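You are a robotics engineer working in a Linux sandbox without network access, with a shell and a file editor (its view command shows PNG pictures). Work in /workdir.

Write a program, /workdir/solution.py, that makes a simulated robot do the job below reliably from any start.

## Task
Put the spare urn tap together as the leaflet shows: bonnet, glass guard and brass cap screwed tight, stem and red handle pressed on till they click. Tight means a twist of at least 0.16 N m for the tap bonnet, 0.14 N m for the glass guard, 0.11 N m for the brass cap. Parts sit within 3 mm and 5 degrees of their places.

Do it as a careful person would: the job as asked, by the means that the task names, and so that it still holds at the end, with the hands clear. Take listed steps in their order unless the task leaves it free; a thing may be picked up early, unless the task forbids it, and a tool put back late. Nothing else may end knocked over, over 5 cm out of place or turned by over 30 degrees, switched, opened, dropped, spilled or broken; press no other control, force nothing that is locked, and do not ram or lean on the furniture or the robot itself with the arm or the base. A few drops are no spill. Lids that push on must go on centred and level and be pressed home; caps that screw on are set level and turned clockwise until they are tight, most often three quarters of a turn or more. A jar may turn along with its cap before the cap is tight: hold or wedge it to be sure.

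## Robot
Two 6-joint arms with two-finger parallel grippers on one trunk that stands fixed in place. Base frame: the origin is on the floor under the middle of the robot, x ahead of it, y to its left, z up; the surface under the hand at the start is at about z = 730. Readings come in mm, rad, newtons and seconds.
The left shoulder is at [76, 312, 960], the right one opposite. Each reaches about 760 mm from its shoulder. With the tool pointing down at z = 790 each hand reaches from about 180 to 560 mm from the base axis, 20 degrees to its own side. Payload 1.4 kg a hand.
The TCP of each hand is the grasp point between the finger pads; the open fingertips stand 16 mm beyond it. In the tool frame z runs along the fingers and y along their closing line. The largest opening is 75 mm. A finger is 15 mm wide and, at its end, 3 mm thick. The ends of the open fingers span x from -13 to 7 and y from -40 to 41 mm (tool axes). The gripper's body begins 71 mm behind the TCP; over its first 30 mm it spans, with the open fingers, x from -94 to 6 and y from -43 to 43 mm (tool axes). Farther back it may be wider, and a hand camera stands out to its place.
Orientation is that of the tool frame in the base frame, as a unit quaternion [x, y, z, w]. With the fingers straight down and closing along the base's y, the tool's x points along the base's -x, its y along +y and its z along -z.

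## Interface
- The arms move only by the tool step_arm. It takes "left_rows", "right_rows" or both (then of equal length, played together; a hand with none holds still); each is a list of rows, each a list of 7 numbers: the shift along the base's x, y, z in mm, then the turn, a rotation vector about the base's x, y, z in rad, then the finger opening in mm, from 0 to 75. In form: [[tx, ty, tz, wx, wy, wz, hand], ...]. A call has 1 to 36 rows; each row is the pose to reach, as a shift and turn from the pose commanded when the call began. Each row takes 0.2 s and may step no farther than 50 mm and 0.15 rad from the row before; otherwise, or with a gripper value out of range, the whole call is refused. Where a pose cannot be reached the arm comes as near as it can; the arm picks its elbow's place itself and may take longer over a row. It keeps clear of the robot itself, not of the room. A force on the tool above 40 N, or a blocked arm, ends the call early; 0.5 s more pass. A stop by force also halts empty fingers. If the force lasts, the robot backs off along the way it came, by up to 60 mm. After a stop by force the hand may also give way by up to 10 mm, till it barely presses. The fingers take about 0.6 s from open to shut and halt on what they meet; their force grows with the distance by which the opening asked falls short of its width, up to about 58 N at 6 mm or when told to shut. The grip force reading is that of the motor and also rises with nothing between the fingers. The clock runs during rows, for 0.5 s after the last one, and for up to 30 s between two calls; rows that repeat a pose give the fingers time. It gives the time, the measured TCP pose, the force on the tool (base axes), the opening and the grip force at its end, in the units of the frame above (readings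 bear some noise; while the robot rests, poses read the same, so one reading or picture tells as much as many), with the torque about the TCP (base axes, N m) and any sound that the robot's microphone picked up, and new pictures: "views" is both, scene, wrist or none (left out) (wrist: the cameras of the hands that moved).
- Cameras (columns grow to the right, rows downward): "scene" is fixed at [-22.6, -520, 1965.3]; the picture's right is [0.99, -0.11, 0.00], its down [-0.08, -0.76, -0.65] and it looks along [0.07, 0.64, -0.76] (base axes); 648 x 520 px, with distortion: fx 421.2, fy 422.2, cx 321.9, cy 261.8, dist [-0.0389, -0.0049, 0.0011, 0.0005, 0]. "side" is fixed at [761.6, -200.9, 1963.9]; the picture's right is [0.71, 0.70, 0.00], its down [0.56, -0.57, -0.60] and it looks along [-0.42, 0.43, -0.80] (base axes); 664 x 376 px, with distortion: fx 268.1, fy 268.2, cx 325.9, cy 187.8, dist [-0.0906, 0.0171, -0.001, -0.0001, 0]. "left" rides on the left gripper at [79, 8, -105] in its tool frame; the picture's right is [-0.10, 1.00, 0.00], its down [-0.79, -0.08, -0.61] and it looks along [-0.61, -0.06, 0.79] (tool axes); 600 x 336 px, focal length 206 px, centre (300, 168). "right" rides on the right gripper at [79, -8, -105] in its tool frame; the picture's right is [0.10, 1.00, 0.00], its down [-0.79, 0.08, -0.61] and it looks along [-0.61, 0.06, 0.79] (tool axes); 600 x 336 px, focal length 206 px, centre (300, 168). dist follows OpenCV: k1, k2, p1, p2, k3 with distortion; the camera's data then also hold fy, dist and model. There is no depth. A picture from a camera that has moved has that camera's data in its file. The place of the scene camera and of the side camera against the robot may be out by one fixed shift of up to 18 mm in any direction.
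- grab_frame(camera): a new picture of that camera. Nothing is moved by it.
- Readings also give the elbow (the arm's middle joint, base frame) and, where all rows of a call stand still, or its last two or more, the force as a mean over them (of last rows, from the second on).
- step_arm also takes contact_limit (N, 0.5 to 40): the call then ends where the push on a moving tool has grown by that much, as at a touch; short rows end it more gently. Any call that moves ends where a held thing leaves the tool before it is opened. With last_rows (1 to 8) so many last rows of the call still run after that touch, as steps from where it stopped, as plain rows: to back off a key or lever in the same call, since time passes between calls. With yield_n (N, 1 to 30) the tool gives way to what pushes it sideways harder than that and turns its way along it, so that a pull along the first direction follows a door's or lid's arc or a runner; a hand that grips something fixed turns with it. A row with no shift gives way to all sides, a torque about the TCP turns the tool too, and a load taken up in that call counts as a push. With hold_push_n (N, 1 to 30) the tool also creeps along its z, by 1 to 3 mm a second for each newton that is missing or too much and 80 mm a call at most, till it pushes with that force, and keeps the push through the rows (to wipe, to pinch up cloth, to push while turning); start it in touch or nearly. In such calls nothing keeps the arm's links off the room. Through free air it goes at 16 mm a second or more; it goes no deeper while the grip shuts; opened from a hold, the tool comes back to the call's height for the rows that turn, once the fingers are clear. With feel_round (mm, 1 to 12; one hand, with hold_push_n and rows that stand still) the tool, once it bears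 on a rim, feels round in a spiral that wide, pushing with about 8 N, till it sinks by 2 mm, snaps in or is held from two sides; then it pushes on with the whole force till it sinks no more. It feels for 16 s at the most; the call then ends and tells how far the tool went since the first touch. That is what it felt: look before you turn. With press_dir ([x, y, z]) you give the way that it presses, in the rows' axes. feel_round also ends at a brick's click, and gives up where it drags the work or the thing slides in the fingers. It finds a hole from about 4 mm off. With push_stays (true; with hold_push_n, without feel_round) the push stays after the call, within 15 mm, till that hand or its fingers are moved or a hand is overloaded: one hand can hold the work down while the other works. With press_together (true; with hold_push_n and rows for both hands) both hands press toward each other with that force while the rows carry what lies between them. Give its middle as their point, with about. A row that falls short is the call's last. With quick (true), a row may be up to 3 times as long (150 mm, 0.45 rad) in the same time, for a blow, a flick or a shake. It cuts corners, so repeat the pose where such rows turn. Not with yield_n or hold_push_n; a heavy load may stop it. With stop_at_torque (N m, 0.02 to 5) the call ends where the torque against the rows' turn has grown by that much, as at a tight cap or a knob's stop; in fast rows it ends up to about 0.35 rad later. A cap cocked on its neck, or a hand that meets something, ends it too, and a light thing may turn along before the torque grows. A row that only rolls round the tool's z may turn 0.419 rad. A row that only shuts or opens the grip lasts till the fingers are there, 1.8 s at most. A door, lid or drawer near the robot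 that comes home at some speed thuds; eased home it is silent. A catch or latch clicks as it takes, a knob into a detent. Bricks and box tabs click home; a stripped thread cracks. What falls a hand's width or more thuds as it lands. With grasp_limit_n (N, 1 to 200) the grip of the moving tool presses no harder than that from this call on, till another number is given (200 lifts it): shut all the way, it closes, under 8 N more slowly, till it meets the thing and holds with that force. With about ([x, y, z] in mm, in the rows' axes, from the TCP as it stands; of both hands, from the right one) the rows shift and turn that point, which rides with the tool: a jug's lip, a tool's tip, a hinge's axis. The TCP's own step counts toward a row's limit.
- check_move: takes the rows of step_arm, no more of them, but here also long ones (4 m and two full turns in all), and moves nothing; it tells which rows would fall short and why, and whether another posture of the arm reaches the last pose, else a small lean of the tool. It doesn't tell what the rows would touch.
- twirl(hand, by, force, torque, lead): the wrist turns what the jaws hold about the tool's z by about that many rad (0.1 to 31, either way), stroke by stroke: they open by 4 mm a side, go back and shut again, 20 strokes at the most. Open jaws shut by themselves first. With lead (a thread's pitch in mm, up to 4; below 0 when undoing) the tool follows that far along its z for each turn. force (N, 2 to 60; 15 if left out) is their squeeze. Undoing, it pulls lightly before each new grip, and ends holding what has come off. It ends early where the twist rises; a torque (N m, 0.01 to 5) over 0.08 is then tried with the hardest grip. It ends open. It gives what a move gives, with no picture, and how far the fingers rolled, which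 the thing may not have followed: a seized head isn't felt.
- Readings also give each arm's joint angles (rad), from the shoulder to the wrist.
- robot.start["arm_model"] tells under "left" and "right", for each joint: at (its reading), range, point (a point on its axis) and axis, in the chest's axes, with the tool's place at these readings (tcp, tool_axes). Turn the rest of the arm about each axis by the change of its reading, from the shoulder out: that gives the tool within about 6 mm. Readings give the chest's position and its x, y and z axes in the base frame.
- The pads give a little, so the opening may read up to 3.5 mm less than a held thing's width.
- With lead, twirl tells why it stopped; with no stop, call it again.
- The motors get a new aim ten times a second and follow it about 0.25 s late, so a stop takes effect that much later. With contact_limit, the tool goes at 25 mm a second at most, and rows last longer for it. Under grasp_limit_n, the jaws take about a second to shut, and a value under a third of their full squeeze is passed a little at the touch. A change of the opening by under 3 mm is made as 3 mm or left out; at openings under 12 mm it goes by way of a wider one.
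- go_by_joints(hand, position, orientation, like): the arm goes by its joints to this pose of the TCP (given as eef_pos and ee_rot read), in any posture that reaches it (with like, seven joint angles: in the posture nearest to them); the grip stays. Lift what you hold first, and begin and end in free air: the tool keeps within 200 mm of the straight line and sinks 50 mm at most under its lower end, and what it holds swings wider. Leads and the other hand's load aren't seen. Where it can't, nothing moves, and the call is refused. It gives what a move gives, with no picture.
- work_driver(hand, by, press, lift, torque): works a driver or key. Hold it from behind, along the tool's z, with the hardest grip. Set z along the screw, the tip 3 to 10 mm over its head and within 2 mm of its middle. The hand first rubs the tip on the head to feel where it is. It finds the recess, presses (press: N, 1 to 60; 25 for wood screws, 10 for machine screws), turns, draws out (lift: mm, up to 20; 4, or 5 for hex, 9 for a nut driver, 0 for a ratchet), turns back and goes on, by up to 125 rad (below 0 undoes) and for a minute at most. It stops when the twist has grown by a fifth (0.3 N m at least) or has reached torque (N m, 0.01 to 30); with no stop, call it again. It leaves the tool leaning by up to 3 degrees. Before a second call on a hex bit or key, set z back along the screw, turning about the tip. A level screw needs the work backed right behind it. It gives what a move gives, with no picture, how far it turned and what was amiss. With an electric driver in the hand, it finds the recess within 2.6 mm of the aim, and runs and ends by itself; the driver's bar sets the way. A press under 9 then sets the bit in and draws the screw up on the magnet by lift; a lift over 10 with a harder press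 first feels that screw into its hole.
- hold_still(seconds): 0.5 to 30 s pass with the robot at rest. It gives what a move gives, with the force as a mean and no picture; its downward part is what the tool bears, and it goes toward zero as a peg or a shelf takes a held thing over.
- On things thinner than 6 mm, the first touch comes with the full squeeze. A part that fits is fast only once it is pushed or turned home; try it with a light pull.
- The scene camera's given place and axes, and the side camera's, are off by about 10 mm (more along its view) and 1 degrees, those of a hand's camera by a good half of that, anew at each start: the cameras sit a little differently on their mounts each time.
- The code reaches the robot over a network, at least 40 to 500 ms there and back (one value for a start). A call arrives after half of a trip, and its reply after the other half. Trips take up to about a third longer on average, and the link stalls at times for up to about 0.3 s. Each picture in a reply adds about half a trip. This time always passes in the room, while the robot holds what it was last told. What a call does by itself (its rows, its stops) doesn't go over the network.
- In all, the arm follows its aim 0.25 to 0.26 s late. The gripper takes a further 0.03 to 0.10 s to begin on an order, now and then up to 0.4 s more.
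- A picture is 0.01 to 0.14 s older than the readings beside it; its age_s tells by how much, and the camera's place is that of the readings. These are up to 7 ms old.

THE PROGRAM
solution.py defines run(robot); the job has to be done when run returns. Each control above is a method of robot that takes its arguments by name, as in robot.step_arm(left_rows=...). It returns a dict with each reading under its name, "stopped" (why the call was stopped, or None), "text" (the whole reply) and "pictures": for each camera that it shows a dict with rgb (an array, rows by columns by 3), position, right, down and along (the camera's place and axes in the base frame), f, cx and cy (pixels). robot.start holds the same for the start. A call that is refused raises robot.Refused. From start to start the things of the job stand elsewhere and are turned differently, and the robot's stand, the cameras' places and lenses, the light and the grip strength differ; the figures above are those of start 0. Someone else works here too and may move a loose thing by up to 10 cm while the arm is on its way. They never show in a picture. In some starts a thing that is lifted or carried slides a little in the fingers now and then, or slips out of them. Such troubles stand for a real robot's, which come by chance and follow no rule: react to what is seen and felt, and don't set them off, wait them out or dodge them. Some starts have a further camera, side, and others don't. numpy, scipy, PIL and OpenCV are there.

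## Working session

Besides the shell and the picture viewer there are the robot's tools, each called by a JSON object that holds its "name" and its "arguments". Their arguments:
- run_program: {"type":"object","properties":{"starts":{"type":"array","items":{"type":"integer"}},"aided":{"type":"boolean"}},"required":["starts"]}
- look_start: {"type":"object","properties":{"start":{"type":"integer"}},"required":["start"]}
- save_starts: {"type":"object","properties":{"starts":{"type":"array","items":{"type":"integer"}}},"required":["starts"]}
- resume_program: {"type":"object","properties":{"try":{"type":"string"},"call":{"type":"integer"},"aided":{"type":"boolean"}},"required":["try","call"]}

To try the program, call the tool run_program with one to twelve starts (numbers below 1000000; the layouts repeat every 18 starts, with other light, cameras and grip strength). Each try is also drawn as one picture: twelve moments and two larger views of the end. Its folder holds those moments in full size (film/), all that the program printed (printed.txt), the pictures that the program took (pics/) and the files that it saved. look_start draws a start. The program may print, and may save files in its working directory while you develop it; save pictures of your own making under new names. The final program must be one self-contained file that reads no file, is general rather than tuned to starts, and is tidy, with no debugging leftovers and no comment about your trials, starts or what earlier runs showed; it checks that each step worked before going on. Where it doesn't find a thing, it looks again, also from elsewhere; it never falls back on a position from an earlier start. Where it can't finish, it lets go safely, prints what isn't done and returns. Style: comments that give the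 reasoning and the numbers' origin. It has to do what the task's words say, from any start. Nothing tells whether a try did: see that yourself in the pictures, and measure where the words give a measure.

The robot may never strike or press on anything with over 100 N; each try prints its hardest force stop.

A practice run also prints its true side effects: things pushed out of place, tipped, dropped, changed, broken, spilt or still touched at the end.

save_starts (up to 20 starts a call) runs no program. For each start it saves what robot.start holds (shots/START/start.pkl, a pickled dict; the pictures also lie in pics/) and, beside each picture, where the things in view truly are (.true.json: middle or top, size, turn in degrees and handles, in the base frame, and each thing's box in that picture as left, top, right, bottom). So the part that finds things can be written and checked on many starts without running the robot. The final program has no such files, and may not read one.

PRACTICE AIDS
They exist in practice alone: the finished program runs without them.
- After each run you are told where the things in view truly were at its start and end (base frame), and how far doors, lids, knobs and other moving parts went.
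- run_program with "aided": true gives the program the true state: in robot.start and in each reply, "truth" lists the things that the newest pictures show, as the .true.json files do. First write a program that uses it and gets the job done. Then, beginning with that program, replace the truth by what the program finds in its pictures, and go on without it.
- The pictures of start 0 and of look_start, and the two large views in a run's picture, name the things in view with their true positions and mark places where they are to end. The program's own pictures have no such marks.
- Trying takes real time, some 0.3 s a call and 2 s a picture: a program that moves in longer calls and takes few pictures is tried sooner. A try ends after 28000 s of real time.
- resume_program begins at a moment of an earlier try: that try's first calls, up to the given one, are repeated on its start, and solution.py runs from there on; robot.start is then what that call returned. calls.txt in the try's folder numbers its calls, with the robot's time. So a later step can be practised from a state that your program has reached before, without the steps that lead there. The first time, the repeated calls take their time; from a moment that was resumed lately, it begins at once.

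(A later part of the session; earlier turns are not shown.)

{"name": "run_program", "arguments": {"starts": [5409,5401,5412,5405,5406,5415]}}

```text
start 5409: the program ran to its end; ended at 1498 s after 642 calls; force stops 0; side effects: none; picture: runs/040_start5409/film.png
truly, at the start (base frame, mm): tap service stand middle [609.0, 86.0, 776.0], turned 167.0 degrees; silicone seat middle [482.0, 300.0, 752.0], turned -112.0 degrees; tap spring middle [564.0, 359.0, 746.0], turned 28.0 degrees; rubber bush middle [546.0, -107.0, 745.0], turned 22.0 degrees; sight glass tube middle [523.0, -190.0, 783.0], turned -90.0 degrees; tap stem middle [626.0, 389.0, 745.0], turned 149.0 degrees; tap bonnet middle [565.0, 313.0, 758.0], turned -57.0 degrees; red tap handle middle [520.0, 263.0, 745.0], turned -45.0 degrees; glass guard middle [481.0, -134.0, 750.0], turned 76.0 degrees; brass cap middle [549.0, -60.0, 743.0], turned 112.0 degrees; first tap parts board middle [571.0, 319.0, 740.0], turned -80.0 degrees
truly, at the end (base frame, mm): tap service stand middle [609.0, 86.0, 776.0], turned 167.0 degrees; silicone seat middle [618.0, 123.0, 810.0], turned -136.0 degrees; tap spring middle [617.0, 122.0, 835.0], turned -9.0 degrees; rubber bush middle [546.0, -107.0, 745.0], turned 22.0 degrees; sight glass tube middle [523.0, -190.0, 783.0], turned -90.0 degrees; tap stem middle [618.0, 123.0, 835.0], turned -116.0 degrees; tap bonnet middle [566.0, 313.0, 758.0], turned -58.0 degrees; red tap handle middle [520.0, 263.0, 745.0], turned -45.0 degrees; glass guard middle [481.0, -134.0, 750.0], turned 76.0 degrees; brass cap middle [549.0, -60.0, 743.0], turned 112.0 degrees; first tap parts board middle [572.0, 319.0, 740.0], turned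 -80.0 degrees; second tap parts board middle [568.0, -150.0, 744.0], turned -90.0 degrees
The seat is fitted.
The stem is fitted.
Setback: the spring slipped out of the hand.
Setback: the spring is not in sight.
Setback: the spring is not in sight.
Setback: the spring is not in sight.
Setback: the spring is not in sight.
Setback: the spring is not in sight.
Setback: the spring is not in sight.
Giving up: the spring is not in sight. Not done: fitting the spring, fitting the bonnet, fitting the handle, fitting the bush, fitting the tube, fitting the guard, fitting the cap.

start 5401: the program ran to its end; ended at 1998 s after 1313 calls; force stops 0; side effects: none; picture: runs/040_start5401/film.png
truly, at the start (base frame, mm): tap service stand middle [549.0, 43.0, 776.0], turned 113.0 degrees; silicone seat middle [588.0, 267.0, 752.0], turned 163.0 degrees; tap spring middle [477.0, 262.0, 746.0], turned 90.0 degrees; rubber bush middle [527.0, -218.0, 745.0], turned -21.0 degrees; sight glass tube middle [473.0, -240.0, 783.0], turned -90.0 degrees; tap stem middle [517.0, 362.0, 737.0], turned -117.0 degrees; tap bonnet middle [524.0, 176.0, 758.0], turned -34.0 degrees; red tap handle middle [548.0, 324.0, 745.0], turned 126.0 degrees; glass guard middle [508.0, -108.0, 749.0], turned 34.0 degrees; brass cap middle [422.0, -157.0, 746.0], turned 53.0 degrees; second tap parts board middle [518.0, -200.0, 744.0], turned -90.0 degrees; first tap parts board middle [525.0, 254.0, 740.0], turned -92.0 degrees
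truly, at the end (base frame, mm): tap service stand middle [549.0, 44.0, 776.0], turned 113.0 degrees; silicone seat middle [584.0, 58.0, 810.0], turned 125.0 degrees; sight glass tube middle [535.0, 37.0, 862.0], turned -70.0 degrees; tap stem middle [584.0, 58.0, 835.0], turned -80.0 degrees; tap bonnet middle [584.0, 58.0, 828.0], turned -52.0 degrees; red tap handle middle [584.0, 58.0, 877.0], turned 113.0 degrees; glass guard middle [534.0, 37.0, 860.0], turned -73.0 degrees; brass cap middle [534.0, 37.0, 906.0], turned 75.0 degrees; first tap parts board middle [526.0, 252.0, 740.0], turned -92.0 degrees; second tap parts board middle [517.0, -202.0, 744.0], turned -89.0 degrees
The seat is fitted.
The stem is fitted.
The spring is fitted.
The bonnet is fitted.
The handle is fitted.
Setback: the guard slipped out of the hand.
The bush is fitted.
The tube is fitted.
The guard is fitted.
The cap is fitted.

start 5412: the program ran to its end; ended at 2025 s after 1224 calls; force stops 0; side effects: none; picture: runs/040_start5412/film.png
truly, at the start (base frame, mm): tap service stand middle [512.0, 83.0, 776.0], turned -109.0 degrees; silicone seat middle [662.0, 372.0, 752.0], turned -83.0 degrees; tap spring middle [508.0, 248.0, 746.0], turned 2.0 degrees; rubber bush middle [588.0, -219.0, 745.0], turned 80.0 degrees; sight glass tube middle [523.0, -190.0, 783.0], turned -90.0 degrees; tap stem middle [576.0, 196.0, 737.0], turned 130.0 degrees; tap bonnet middle [549.0, 321.0, 758.0], turned 64.0 degrees; red tap handle middle [499.0, 214.0, 743.0], turned 37.0 degrees; glass guard middle [661.0, -140.0, 750.0], turned 120.0 degrees; brass cap middle [604.0, -171.0, 746.0], turned 167.0 degrees; first tap parts board middle [568.0, 300.0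, 740.0], turned -90.0 degrees
truly, at the end (base frame, mm): tap service stand middle [512.0, 83.0, 776.0], turned -109.0 degrees; sight glass tube middle [526.0, 77.0, 862.0], turned -60.0 degrees; tap bonnet middle [476.0, 95.0, 828.0], turned 21.0 degrees; red tap handle middle [475.0, 96.0, 877.0], turned 72.0 degrees; glass guard middle [527.0, 77.0, 860.0], turned -158.0 degrees; brass cap middle [527.0, 77.0, 906.0], turned -166.0 degrees; first tap parts board middle [568.0, 300.0, 740.0], turned -90.0 degrees; second tap parts board middle [569.0, -150.0, 744.0], turned -90.0 degrees
The seat is fitted.
The stem is fitted.
The spring is fitted.
The bonnet is fitted.
The handle is fitted.
The bush is fitted.
The tube is fitted.
The guard is fitted.
The cap is fitted.

start 5405: the program ran to its end; ended at 2035 s after 1215 calls; force stops 0; side effects: none; picture: runs/040_start5405/film.png
truly, at the start (base frame, mm): tap service stand middle [514.0, 127.0, 776.0], turned 130.0 degrees; silicone seat middle [510.0, 397.0, 752.0], turned -143.0 degrees; tap spring middle [470.0, 439.0, 738.0], turned 168.0 degrees; rubber bush middle [542.0, -144.0, 745.0], turned 34.0 degrees; sight glass tube middle [478.0, -137.0, 783.0], turned -89.0 degrees; tap stem middle [491.0, 269.0, 745.0], turned 25.0 degrees; tap bonnet middle [411.0, 389.0, 755.0], turned -126.0 degrees; red tap handle middle [571.0, 348.0, 745.0], turned -91.0 degrees; glass guard middle [438.0, -127.0, 750.0], turned -32.0 degrees; brass cap middle [454.0, -52.0, 746.0], turned -99.0 degrees; first tap parts board middle [521.0, 337.0, 740.0], turned -91.0 degrees; second tap parts board middle [522.0, -96.0, 744.0], turned -89.0 degrees
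truly, at the end (base frame, mm): tap service stand middle [514.0, 127.0, 776.0], turned 130.0 degrees; sight glass tube middle [501.0, 117.0, 862.0], turned -55.0 degrees; tap bonnet middle [543.0, 152.0, 828.0], turned 106.0 degrees; red tap handle middle [543.0, 152.0, 877.0], turned 130.0 degrees; glass guard middle [502.0, 117.0, 860.0], turned 173.0 degrees; brass cap middle [502.0, 117.0, 906.0], turned -79.0 degrees; first tap parts board middle [521.0, 336.0, 740.0], turned -91.0 degrees; second tap parts board middle [528.0, -94.0, 744.0], turned -89.0 degrees
The seat is fitted.
Setback: the hand met something on its way to the stem.
The stem is fitted.
The spring is fitted.
The bonnet is fitted.
The handle is fitted.
The bush is fitted.
The tube is fitted.
The guard is fitted.
The cap is fitted.

start 5406: the program ran to its end; ended at 2713 s after 1326 calls; force stops 0; side effects: none; picture: runs/040_start5406/film.png
truly, at the start (base frame, mm): tap service stand middle [532.0, -25.0, 776.0], turned -97.0 degrees; silicone seat middle [532.0, 202.0, 752.0], turned -59.0 degrees; tap spring middle [537.0, 254.0, 746.0], turned -88.0 degrees; rubber bush middle [553.0, -258.0, 745.0], turned -14.0 degrees; sight glass tube middle [523.0, -290.0, 783.0], turned -90.0 degrees; tap stem middle [604.0, 274.0, 745.0], turned 21.0 degrees; tap bonnet middle [632.0, 209.0, 758.0], turned 90.0 degrees; red tap handle middle [576.0, 168.0, 745.0], turned -29.0 degrees; glass guard middle [554.0, -205.0, 752.0], turned -54.0 degrees; brass cap middle [476.0, -313.0, 746.0], turned -73.0 degrees
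truly, at the end (base frame, mm): tap service stand middle [532.0, -25.0, 776.0], turned -97.0 degrees; silicone seat middle [495.0, -21.0, 810.0], turned -178.0 degrees; rubber bush middle [547.0, -27.0, 821.0], turned 101.0 degrees; sight glass tube middle [547.0, -27.0, 862.0], turned -38.0 degrees; tap bonnet middle [494.0, -21.0, 828.0], turned 63.0 degrees; red tap handle middle [495.0, -21.0, 877.0], turned 83.0 degrees; glass guard middle [548.0, -27.0, 860.0], turned -30.0 degrees; brass cap middle [548.0, -27.0, 906.0], turned -9.0 degrees; second tap parts board middle [568.0, -250.0, 744.0], turned -90.0 degrees; first tap parts board middle [572.0, 206.0, 740.0], turned -89.0 degrees
The seat is fitted.
Setback: the stem slipped out of the hand.
Setback: the stem slipped out of the hand.
The stem is fitted.
The spring is fitted.
The bonnet is fitted.
The handle is fitted.
The bush is fitted.
The tube is fitted.
Setback: the guard slipped out of the hand.
The guard is fitted.
Setback: the cap slipped out of the hand.
The cap is fitted.

start 5415: the program ran to its end; ended at 1916 s after 1205 calls; force stops 0; side effects: none; picture: runs/040_start5415/film.png
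truly, at the start (base frame, mm): tap service stand middle [541.0, -78.0, 776.0], turned -125.0 degrees; silicone seat middle [398.0, 196.0, 741.0], turned 90.0 degrees; tap spring middle [481.0, 190.0, 746.0], turned -62.0 degrees; rubber bush middle [576.0, -278.0, 745.0], turned 107.0 degrees; sight glass tube middle [473.0, -340.0, 783.0], turned -90.0 degrees; tap stem middle [483.0, 267.0, 737.0], turned -128.0 degrees; tap bonnet middle [624.0, 234.0, 754.0], turned -31.0 degrees; red tap handle middle [527.0, 226.0, 744.0], turned 122.0 degrees; glass guard middle [515.0, -367.0, 752.0], turned 10.0 degrees; brass cap middle [514.0, -226.0, 746.0], turned -90.0 degrees; second tap parts board middle [518.0, -300.0, 744.0], turned -90.0 degrees; first tap parts board middle [518.0, 150.0, 740.0], turned -90.0 degrees
truly, at the end (base frame, mm): tap service stand middle [540.0, -78.0, 776.0], turned -125.0 degrees; sight glass tube middle [553.0, -86.0, 862.0], turned -54.0 degrees; tap bonnet middle [509.0, -56.0, 828.0], turned -84.0 degrees; red tap handle middle [509.0, -56.0, 877.0], turned 56.0 degrees; glass guard middle [554.0, -87.0, 860.0], turned -15.0 degrees; brass cap middle [554.0, -87.0, 906.0], turned -65.0 degrees; second tap parts board middle [518.0, -299.0, 744.0], turned -90.0 degrees; first tap parts board middle [518.0, 150.0, 740.0], turned -90.0 degrees
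The seat is fitted.
The stem is fitted.
The spring is fitted.
The bonnet is fitted.
The handle is fitted.
The bush is fitted.
The tube is fitted.
The guard is fitted.
The cap is fitted.
```

```bash
cd /workdir && ls src runs | head -120 && cmp solution.py final_v3.py && wc -l src/*
```

```text
runs:
002_start0
003_start0
003_start13
003_start2
003_start4
003_start7
003_start9
004_start0
005_start0
006_start0
007_start1
007_start10
007_start11
007_start13
007_start14
007_start15
007_start16
007_start2
007_start3
007_start5
007_start6
007_start8
008_start3
008_start5
008_start8
009_start10
009_start13
009_start14
009_start15
009_start2
009_start31
009_start4
009_start7
009_start8
009_start9
010_start10
010_start13
010_start14
010_start4
010_start7
010_start9
011_start0
011_start10
011_start3
011_start8
012_start0
012_start10
012_start3
012_start8
013_start0
013_start10
013_start3
013_start8
014_start10
015_start10
016_start0
016_start10
016_start3
016_start8
017_start11
017_start3
017_start8
018_start3
018_start8
019_start3
019_start8
020_start0
020_start1
020_start2
020_start4
021_start0
021_start1
021_start2
021_start4
022_start13
022_start14
022_start15
022_start2
022_start6
022_start7
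023_start10
023_start11
023_start3
023_start5
023_start8
023_start9
024_start9
025_start9
026_start12
026_start14
026_start16
026_start17
026_start2
026_start7
027_start20
027_start21
027_start27
027_start28
027_start29
027_start30
028_start36
028_start37
028_start40
028_start41
028_start42
028_start51
029_start1807
029_start1808
029_start1813
029_start1814
029_start1816
029_start1817
030_start1802
030_start1803
030_start1809
030_start1810
030_start1811
030_start1812
031_start1809
   187 src/a_geom.py
   102 src/b_shapes.py
   334 src/c_vision.py
   109 src/d_kinematics.py
   117 src/e_world.py
   288 src/f_arm.py
   299 src/g_bench.py
   297 src/h_plan.py
   207 src/i_find.py
   105 src/j_handle.py
   126 src/k_fit.py
   143 src/l_finish.py
    86 src/m_job.py
    27 src/z_main.py
  2427 total
```

```bash
cd /workdir && cat runs/040_start5409/printed.txt && cat src/m_job.py && cat src/g_bench.py
```

```text
The seat is fitted.
The stem is fitted.
Setback: the spring slipped out of the hand.
Setback: the spring is not in sight.
Setback: the spring is not in sight.
Setback: the spring is not in sight.
Setback: the spring is not in sight.
Setback: the spring is not in sight.
Setback: the spring is not in sight.
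Giving up: the spring is not in sight. Not done: fitting the spring, fitting the bonnet, fitting the handle, fitting the bush, fitting the tube, fitting the guard, fitting the cap.
# ----------------------------------------------------------------------------------------------
# The job
# ----------------------------------------------------------------------------------------------
def bring(bench, step, to_lay=False):
    """Takes the part, and either fits it or lays it where it can be taken in a better way."""
    part = bench.parts[step.name]
    if part.holder is None:
        locate(bench, part)
    plan = Plan(bench, step)
    if part.holder is None:
        take(bench, part, *plan.take(to_lay), step.squeeze)
    grasp = Grasp(part.holder, part.local, part.holder.opening + 1)
    (fit_cost, fit_pose), (lay_cost, lay_pose) = plan.fitting(grasp), plan.leave(grasp)
    if fit_cost < lay_cost + 1 and not to_lay:
        Fitting(plan, grasp, fit_pose).run()
    else:
        lay(bench, part, lay_pose)


def finish(bench, step):
    """Brings a part that is on its neck home, and checks that it is."""
    plan = Plan(bench, step)
    part, high = plan.part, gauge(plan)
    if high is None:
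        on_neck = part.T
        bench.lose(part)
        try:
            locate(bench, part)
        except Trouble:  # it is nowhere else, so a poorer sight of it on the neck will do
            part.put(on_neck, spread(1, 1), bench.stand)
            high = gauge(plan, strict=0.6)
    if high is None:
        if part.holder is not None:
            bench.lose(part)
        raise Trouble(f"the {step.name} is not on its neck")
    if step.finish == "click" and not bench.clicked:
        press(plan)
    else:
        if step.finish == "screw":
            screw(plan)
            high = gauge(plan)
            if high is None:
                raise Trouble(f"the {step.name} is not seen on its neck")
        if high > 3 and (gauge(plan, anew=True) or 0) > 3:
            if step.finish == "drop":  # it is taken off, to be fitted anew
                take(bench, part, *plan.pushing(), step.squeeze)
            raise Trouble(f"the {step.name} sits {high:.0f} mm too high")
    part.put(shifted(part.T, (bench.stand.place[2] + step.home - part.place[2]) * Z),
             spread(0.4, 0.7), bench.stand)


def put_aside(bench, step):
    """Moves a part off its board. The light board gives a little whenever a part is taken from
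    it, and that is enough to set the guard rolling over its edge and off the table."""
    part = bench.parts[step.name]
    for _ in range(4):
        try:
            if part.holder is None and part.known and all(
                    board.shape.distance(carry(inv(board.T) @ part.T, part.shape.corners)).min() > 6
                    for board in bench.boards):
                return
            bring(bench, step, to_lay=True)
        except Trouble as trouble:
            print(f"Setback: {trouble}.")


def assemble(bench, step):
    """Does one step of the leaflet. After a setback it goes on from what it then sees."""
    part, setbacks, stuck = bench.parts[step.name], 0, False
    bench.clicked = False
    for arm in bench.arms:
        arm.failures.clear()
    for _ in range(16):
        try:
            if bench.misses > 1:
                find_stand(bench)
            if part.holder is bench.stand:
                return finish(bench, step)
            bring(bench, step, to_lay=stuck and part.holder is not None)
            stuck = False
        except Trouble as trouble:
            print(f"Setback: {trouble}.")
            setbacks, stuck = setbacks + 1, stuck or isinstance(trouble, Stuck)
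            if setbacks > 6:
                raise
    raise Trouble(f"the {step.name} could not be brought to its place")
# ----------------------------------------------------------------------------------------------
# The bench: looking, and finding things
# ----------------------------------------------------------------------------------------------
def on_table(shift, rotation):
    """The doubt of a thing that can only slide and turn on the table."""
    return spread([shift, shift, 0.2], np.array([0.02, 0.02, rotation]))


def spots(views, material, size, level, count, middle, extent):
    """The poses at which a patch of this colour and size, at this height, suits the views."""
    cell = np.clip(min(size) / 6, 2, 4)
    xs, ys = (np.arange(-e, e, cell) + m for m, e in zip(middle, extent))
    grid = np.stack([*np.meshgrid(xs, ys), np.full((len(ys), len(xs)), level)], -1)
    votes, weights = 0, 0.4 if len(views) > 1 else 1e-3
    for view in views:
        coarse = view.open_to(grid[::2, ::2].reshape(-1, 3)).reshape(len(ys[::2]), -1)
        coarse = cv2.erode(coarse.astype(np.uint8), None)
        weight = np.kron(coarse, np.ones((2, 2)))[:len(ys), :len(xs)] * (
            200 / norm(grid - view.T[:3, 3], axis=2)) ** 2
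        votes = votes + weight * (sample(view.likeness(material), view.project(grid)) - 0.2)
        weights = weights + weight
    half = int(np.hypot(*size) / 2 / cell) + 5
    u, v = np.meshgrid(*[np.arange(-half, half + 1) * cell] * 2)
    yaws = np.arange(0, 180, 180 if size[0] == size[1] else 7.5) * DEG
    scores = []
    for yaw in yaws:
        beyond = np.maximum(abs(u * np.cos(yaw) + v * np.sin(yaw)) - size[0] / 2,
                            abs(v * np.cos(yaw) - u * np.sin(yaw)) - size[1] / 2)
        inside, rim = beyond <= 0, (beyond > 2) & (beyond < 10)
        scores.append(cv2.filter2D(votes / weights, -1, inside / inside.sum() - rim / rim.sum() / 2,
                                   borderType=cv2.BORDER_CONSTANT))
    scores, found = np.array(scores), []
    while len(found) < count and scores.max() > 0.1:
        k, row, column = np.unravel_index(scores.argmax(), scores.shape)
        found.append(pose(grid[row, column], turn(yaws[k] * Z)))
        scores[:, norm(grid - grid[row, column], axis=2) < max(0.6 * size[0], 15)] = 0
    return found


class Bench:
    """The robot and all that is on the table."""

    AREA = (485, 0), (265, 520)  # middle and half size of the table, as far as the hands reach

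    def __init__(self, robot):
        self.robot, self.world = robot, World()
        self.stand = Thing(self.world, "stand", STAND)
        self.boards = [Thing(self.world, "board", shape) for shape in BOARDS]
        self.parts = {name: Thing(self.world, name, shape) for name, shape in PARTS.items()}
        self.leaflet = Thing(self.world, "leaflet", LEAFLET)
        self.things = [self.stand, *self.boards, self.leaflet, *self.parts.values()]
        self.arms = [Arm(self, side) for side in ("left", "right")]
        self.probe = Thing(self.world, "probe", None)
        self.cameras = [Thing(self.world, "view", None) for _ in range(16)]
        self.last_view, self.clicked = None, False
        self.misses = 0  # pictures in a row that should show the stand but don't

    def call(self, control, **arguments):
        try:
            reply = getattr(self.robot, control)(**arguments)
        except self.robot.Refused as refusal:
            raise Trouble(f"the robot refused an order ({refusal})") from refusal
        for arm in self.arms:
            arm.note(reply)
        self.clicked |= "snap" in reply["text"].partition("heard:")[2].partition("\n")[0]
        return reply

    def other(self, arm):
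        return self.arms[arm is self.arms[0]]

    def thing(self, name):
        return self.stand if name == "stand" else self.parts[name]

    def obstacles(self, *but):
        return [thing for thing in self.things
                if thing.known and not isinstance(thing.holder, Arm) and thing not in but]

    def snap(self, arm):
        """A new picture. The filter goes on improving the poses of the last sixteen."""
        view = View(self.robot.grab_frame(camera=arm.side)["pictures"][arm.side], arm.camera.T)
        view.camera = self.cameras.pop(0)
        self.cameras.append(view.camera)
        view.camera.mark(arm.camera)
        view.arm = arm
        other = self.other(arm)
        view.hands = [(arm.shape, inv(arm.camera.local)),
                      (bulk(round(other.opening)), inv(view.T) @ other.T)]
        self.last_view = view
        return self.stage(view)

    def stage(self, view):
        """Brings a view's pose and screens up to date with the estimates."""
        view.T = view.camera.T
        view.screens = [(shape, view.T @ T) for shape, T in view.hands] + [
            (thing.shape, thing.T) for thing in self.things if thing.known]
        return view

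    def sight(self, view, thing, least=0.4, starts=(None,)):
        """Learns from a thing's edges in a view, if they are where they can be."""
        depth = carry(inv(self.stage(view).T), thing.place)[2]
        if not thing.known or depth < 40 or not view.within(
                view.project(thing.place), -view.f * thing.shape.radius / depth / 2):
            return Fit(thing.shape, [], thing.T, np.eye(6), reaches=())
        fit = max((self.world.fit(thing, view, start) for start in starts),
                  key=lambda fit: fit.support)
        fit.good = fit.support >= least and fit.seen >= 0.15
        if fit.good:
            self.world.learn(thing, view.camera, fit, thing.holder is view.arm)
        return fit

    def look(self, arm):
        """A picture, with its pose set right by the stand and the boards in it."""
        view = self.snap(arm)
        for thing in sorted([self.stand, *self.boards], key=lambda t: norm(t.place - arm.place)):
            fit = self.sight(view, thing)
            # In its right place, a fixture has a support of 0.4 or more.
            missed = fit.seen > 0.25 and fit.support < 0.25 and not self.find_fixture(
                view, thing, thing.place[:2], (130, 130))
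            if thing is self.stand and (missed or fit.seen > 0.25):
                self.misses = missed * (self.misses + 1)
        return self.stage(view)

    def calibrate(self, arm):
        """Finds the camera's seat on the hand from the outline of the fingers."""
        view = self.snap(arm)
        fingers = Thing(self.world, "fingers", Shape(finger_solids(arm.opening)))
        fingers.put(arm.T, spread(0.1, 0.02), arm)
        doubt = self.world.doubt(fingers, arm.camera)
        fits = []
        for depth in (-10, 0, 10):  # the seat is least sure along the line of sight
            start = shifted(arm.T, view.T[:3, 2] * depth)
            view.screens = [(Shape([PALM]), start)]
            fits.append(Fit(fingers.shape, [view], arm.T, doubt, start,
                            (20, 14, 10, 7, 5, 3.1, 3.1, 3.1)))
        fit = max(fits, key=lambda f: f.support)
        if fit.support > 0.4:
            self.world.learn(fingers, arm.camera, fit)

    def viewpoint(self, arm, point, distance, azimuth, tilt, roll=0.0, off=18 * DEG, aside=0.0):
        """The tool's pose for seeing a point just beyond the fingertips, which are 33 degrees
        off the tool's z as seen from the camera."""
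        R = facing(azimuth, tilt, roll)
        sight = turn(-off * Y) @ [0, np.sin(aside), np.cos(aside)]
        return pose(point - R @ (distance * sight + arm.camera.local[:3, 3]), R)

    def vantages(self, arm, points, merit, ignored):
        """The tool's poses from which its camera sees these points, best first; merit rates the
        lines of sight."""
        middle, other, things = points.mean(0), self.other(arm), self.obstacles()
        bodies = other.body(other.T)
        tools = np.array([
            self.viewpoint(arm, middle, distance, arm.azimuth(middle) + azimuth * DEG, tilt * DEG,
                           aside=aside * DEG) for distance, azimuth, tilt, aside in
            product((150, 180, 220, 280), range(-75, 76, 15), range(-15, 70, 12), (-35, 0, 35))])
        sights = middle - (tools @ arm.camera.local)[:, :3, 3]
        scores = merit(sights / norm(sights, axis=1)[:, None]) / norm(sights, axis=1)
        scores *= ramp(arm.chain.room(arm.chain.solve(tools)), 0.1, 0.3)
        probe, checked = copy(self.last_view), set()
        while scores.max() > 0:
            k = scores.argmax()
            T = tools[k]
            if k in checked:
                scores[k] = 0
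                yield T
            elif arm.apart(T, bodies) < 30 or arm.clearance(T, arm.opening, things) < 20:
                scores[k] = 0
            else:
                probe.T = T @ arm.camera.local
                probe.screens = [(arm.shape, T), (bulk(round(other.opening)), other.T)] + [
                    (thing.shape, thing.T) for thing in things if thing not in ignored]
                scores[k] *= probe.open_to(points).mean() ** 2
                checked.add(k)

    def find_fixture(self, view, thing, middle, extent):
        """Seeks the stand or a board near its last place and by its plate's colour, and learns
        from the best fit. Returns whether it was found."""
        material, corners = thing.shape.solids[0]
        size, top = np.ptp(corners, axis=0)[:2], corners[:, 2].max()
        # The stand may face any way; the boards lie with their pegs as seen from the robot.
        guesses = [thing.T] * thing.known + [
            pose([*spot[:2, 3], TABLE], turn((wrap(heading(spot[:3, 0]), np.pi) + more) * Z))
            for spot in spots([view], material, size, TABLE + top, 1, middle, extent)
            for more in np.arange(4 if thing is self.stand else 1) * np.pi / 2]
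        best, least = None, 0.45
        for guess in guesses:
            self.probe.put(guess, on_table(0, 0))
            lean = self.world.doubt(self.probe, view.camera) * np.c_[[0, 0, 1, 1, 1, 0]]
            fit = Fit(thing.shape, [view], guess, np.c_[on_table(8, 4), lean],
                      reaches=(17, 12, 9, 7, 5, 4, 3, 2, 1.5, 1.5))
            if fit.support > least and fit.seen > 0.3:
                best, least = fit, fit.support
        if best is not None:
            thing.put(pose([*best.T[:2, 3], TABLE], turn(heading(best.T[:3, 0]) * Z)),
                      on_table(40, 10))
            self.world.learn(thing, view.camera, best)
            self.stage(view)
        return best is not None

    def find_leaflet(self, views):
        """The leaflet's drawings could be taken for parts, so it has to be known. It stands at the
        back, and its foot shows as white paper over a dark line."""
        xs, ys = np.arange(600, 860, 1.5), np.arange(-150, 750, 6.0)
        grid, votes, weights = box(xs, ys, (TABLE,)), 0, 0.5
        for view in map(self.stage, views):
            paper, line = (sample(view.tones[0], view.project(grid + shift)[:, None])[:, 0]
                           for shift in ((2, 0, 4), (-1, 0, 0)))
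            shown = view.open_to(grid)
            votes, weights = votes + shown * (ramp(paper - line, 0, 0.2) - 0.2), weights + shown
        votes = (votes / weights).reshape(len(xs), -1).astype(np.float32)
        columns, rows = np.meshgrid(np.arange(len(ys)), np.arange(len(xs)))
        best = 0.25  # the foot scores about 0.6
        for slope in np.arange(-0.5, 0.5, 0.006):
            lines = sample(votes, np.dstack([columns, rows - slope * (ys - ys.mean()) / 1.5]))
            scores = cv2.blur(lines, (round(420 / 6 / np.hypot(1, slope)), 1))
            if scores.max() > best:
                best, (row, column) = scores.max(), np.unravel_index(scores.argmax(), scores.shape)
                foot = xs[row] - slope * (ys[column] - ys.mean()), ys[column], TABLE
                self.leaflet.put(pose(foot, turn(np.arctan(slope) * Z)), on_table(3, 1))

    def mind_stand(self):
        if self.misses > 1:
            raise Trouble("the stand is not where it was")

    def ground(self, point):
        """The height of what a part at this point would rest on."""
        for fixture in [self.stand, *self.boards]:
            corners = fixture.shape.solids[0][1]
            if fixture.known and (abs(carry(inv(fixture.T), point)) < corners.max(0))[:2].all():
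                return TABLE + corners[:, 2].max() + 0.2
        return TABLE

    def lose(self, part):
        """Gives up what is known of a part, but that it may have fallen from there."""
        part.leads = [np.r_[part.place[:2], self.ground(part.place) + 10]]
        part.local, part.holder, part.known = part.T, None, False

    def guesses(self, part, views, middle, extent, count):
        """Poses in which a part may stand or lie, going by the colours in some views."""
        shape, material = part.shape, part.shape.materials[0]
        length, width = np.ptp(shape.corners[:, 2]), np.ptp(shape.corners[:, 0])
        slim = 2 * np.median(norm(shape.skin[:, :2], axis=1))
        squat = bool(length < 2.2 * width)
        ways = []
        for T in spots(views, material, (slim, slim) if squat else (length, slim),
                       TABLE + 6 + width / 2, count, middle, extent):
            yaws = np.arange(0, 360, 30) if squat else np.array([0, 180, -20, 200])
            lying = [T[:3, :3] @ turn(yaw * Z) for yaw in yaws * DEG]
            # The handle lies on its wide face, across which its x runs.
            ways += [(T, R @ turn(np.pi / 2 * Y) @ turn(np.pi / 2 * Z), width) for R in lying]
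        for T in spots(views, material, (slim, slim), TABLE + 6 + length / 2,
                       count if squat else 2, middle, extent):
            leans = [turn(20 * DEG * turn(a * Z) @ X) for a in np.arange(0, 360, 90) * DEG]
            ways += [(T, R, length) for R in [np.eye(3), turn(np.pi * X)] + leans * squat]
        poses = [pose([*T[:2, 3], self.ground(T[:3, 3]) + tall / 2], R) for T, R, tall in ways]
        return [T for T in poses if T[0, 3] < self.AREA[0][0] + self.AREA[1][0] and all(
            thing.shape.distance(carry(inv(thing.T), T[None, :3, 3]))[0] > 0
            for thing in self.obstacles(part))]

    def search(self, part, views, middle=AREA[0], extent=AREA[1], count=3):
        """Fits of a loose part in some views, best first."""
        part.known, was_known = False, part.known
        for view in views:
            self.stage(view)

        def fit(guess, start, fine=True):
            near = sorted((view for view in views if view.open_to(guess[None, :3, 3])[0]),
                          key=lambda view: norm(view.T[:3, 3] - guess[:3, 3]))[:2 + fine]
            reaches = (10,) * bool(part.shape.radius > 25) + (
                (6, 4, 3, 2, 2, 1.5, 1.5) if fine else (7, 5, 3))
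            # A thing's turn about its own axis hardly shows, so that is left as guessed.
            found = Fit(part.shape, near, guess, spread(4, np.array([12, 12, 1]), guess[:3, :3]),
                        start, reaches, 150 if fine else 70, play=1.0)
            found.guess = guess
            return found

        def rests(T):
            corners = carry(T, part.shape.hull)
            return (TABLE - 4 < corners[:, 2].min() < self.ground(T[:3, 3]) + 12
                    and LEAFLET.distance(carry(inv(self.leaflet.T), corners)).min() > 4)

        def best(fits, count):
            kept = []
            for found in sorted(fits, key=lambda found: -found.support):
                if found.seen > 0.4 and rests(found.T) and not any(
                        norm(found.T[:3, 3] - other.T[:3, 3]) < 2
                        and angle(found.T[:3, 2], other.T[:3, 2]) < 10 * DEG for other in kept):
                    kept.append(found)
            return kept[:count]

        guesses = self.guesses(part, views, middle, extent, count) + [part.T] * was_known
        rough = best([fit(guess, guess, fine=False) for guess in guesses], 5)
        # The ends may have been mixed up, or the fit may hang on an edge beside the true one.
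        fits = best([fit(f.guess, f.T) for f in rough]
                    + [fit(f.T @ FLIP, f.T @ FLIP) for f in rough[:2]]
                    + [fit(f.guess, shifted(f.T, up * Z)) for f in rough[:2] for up in (5, -5)], 8)
        fits += [fit(T, shifted(T, along * T[:3, 2])) for f in fits[:1] for T in (f.T, f.T @ FLIP)
                 for along in np.array([-0.12, 0, 0.12]) * part.shape.radius]
        part.known = was_known
        return best(fits, 8)
```

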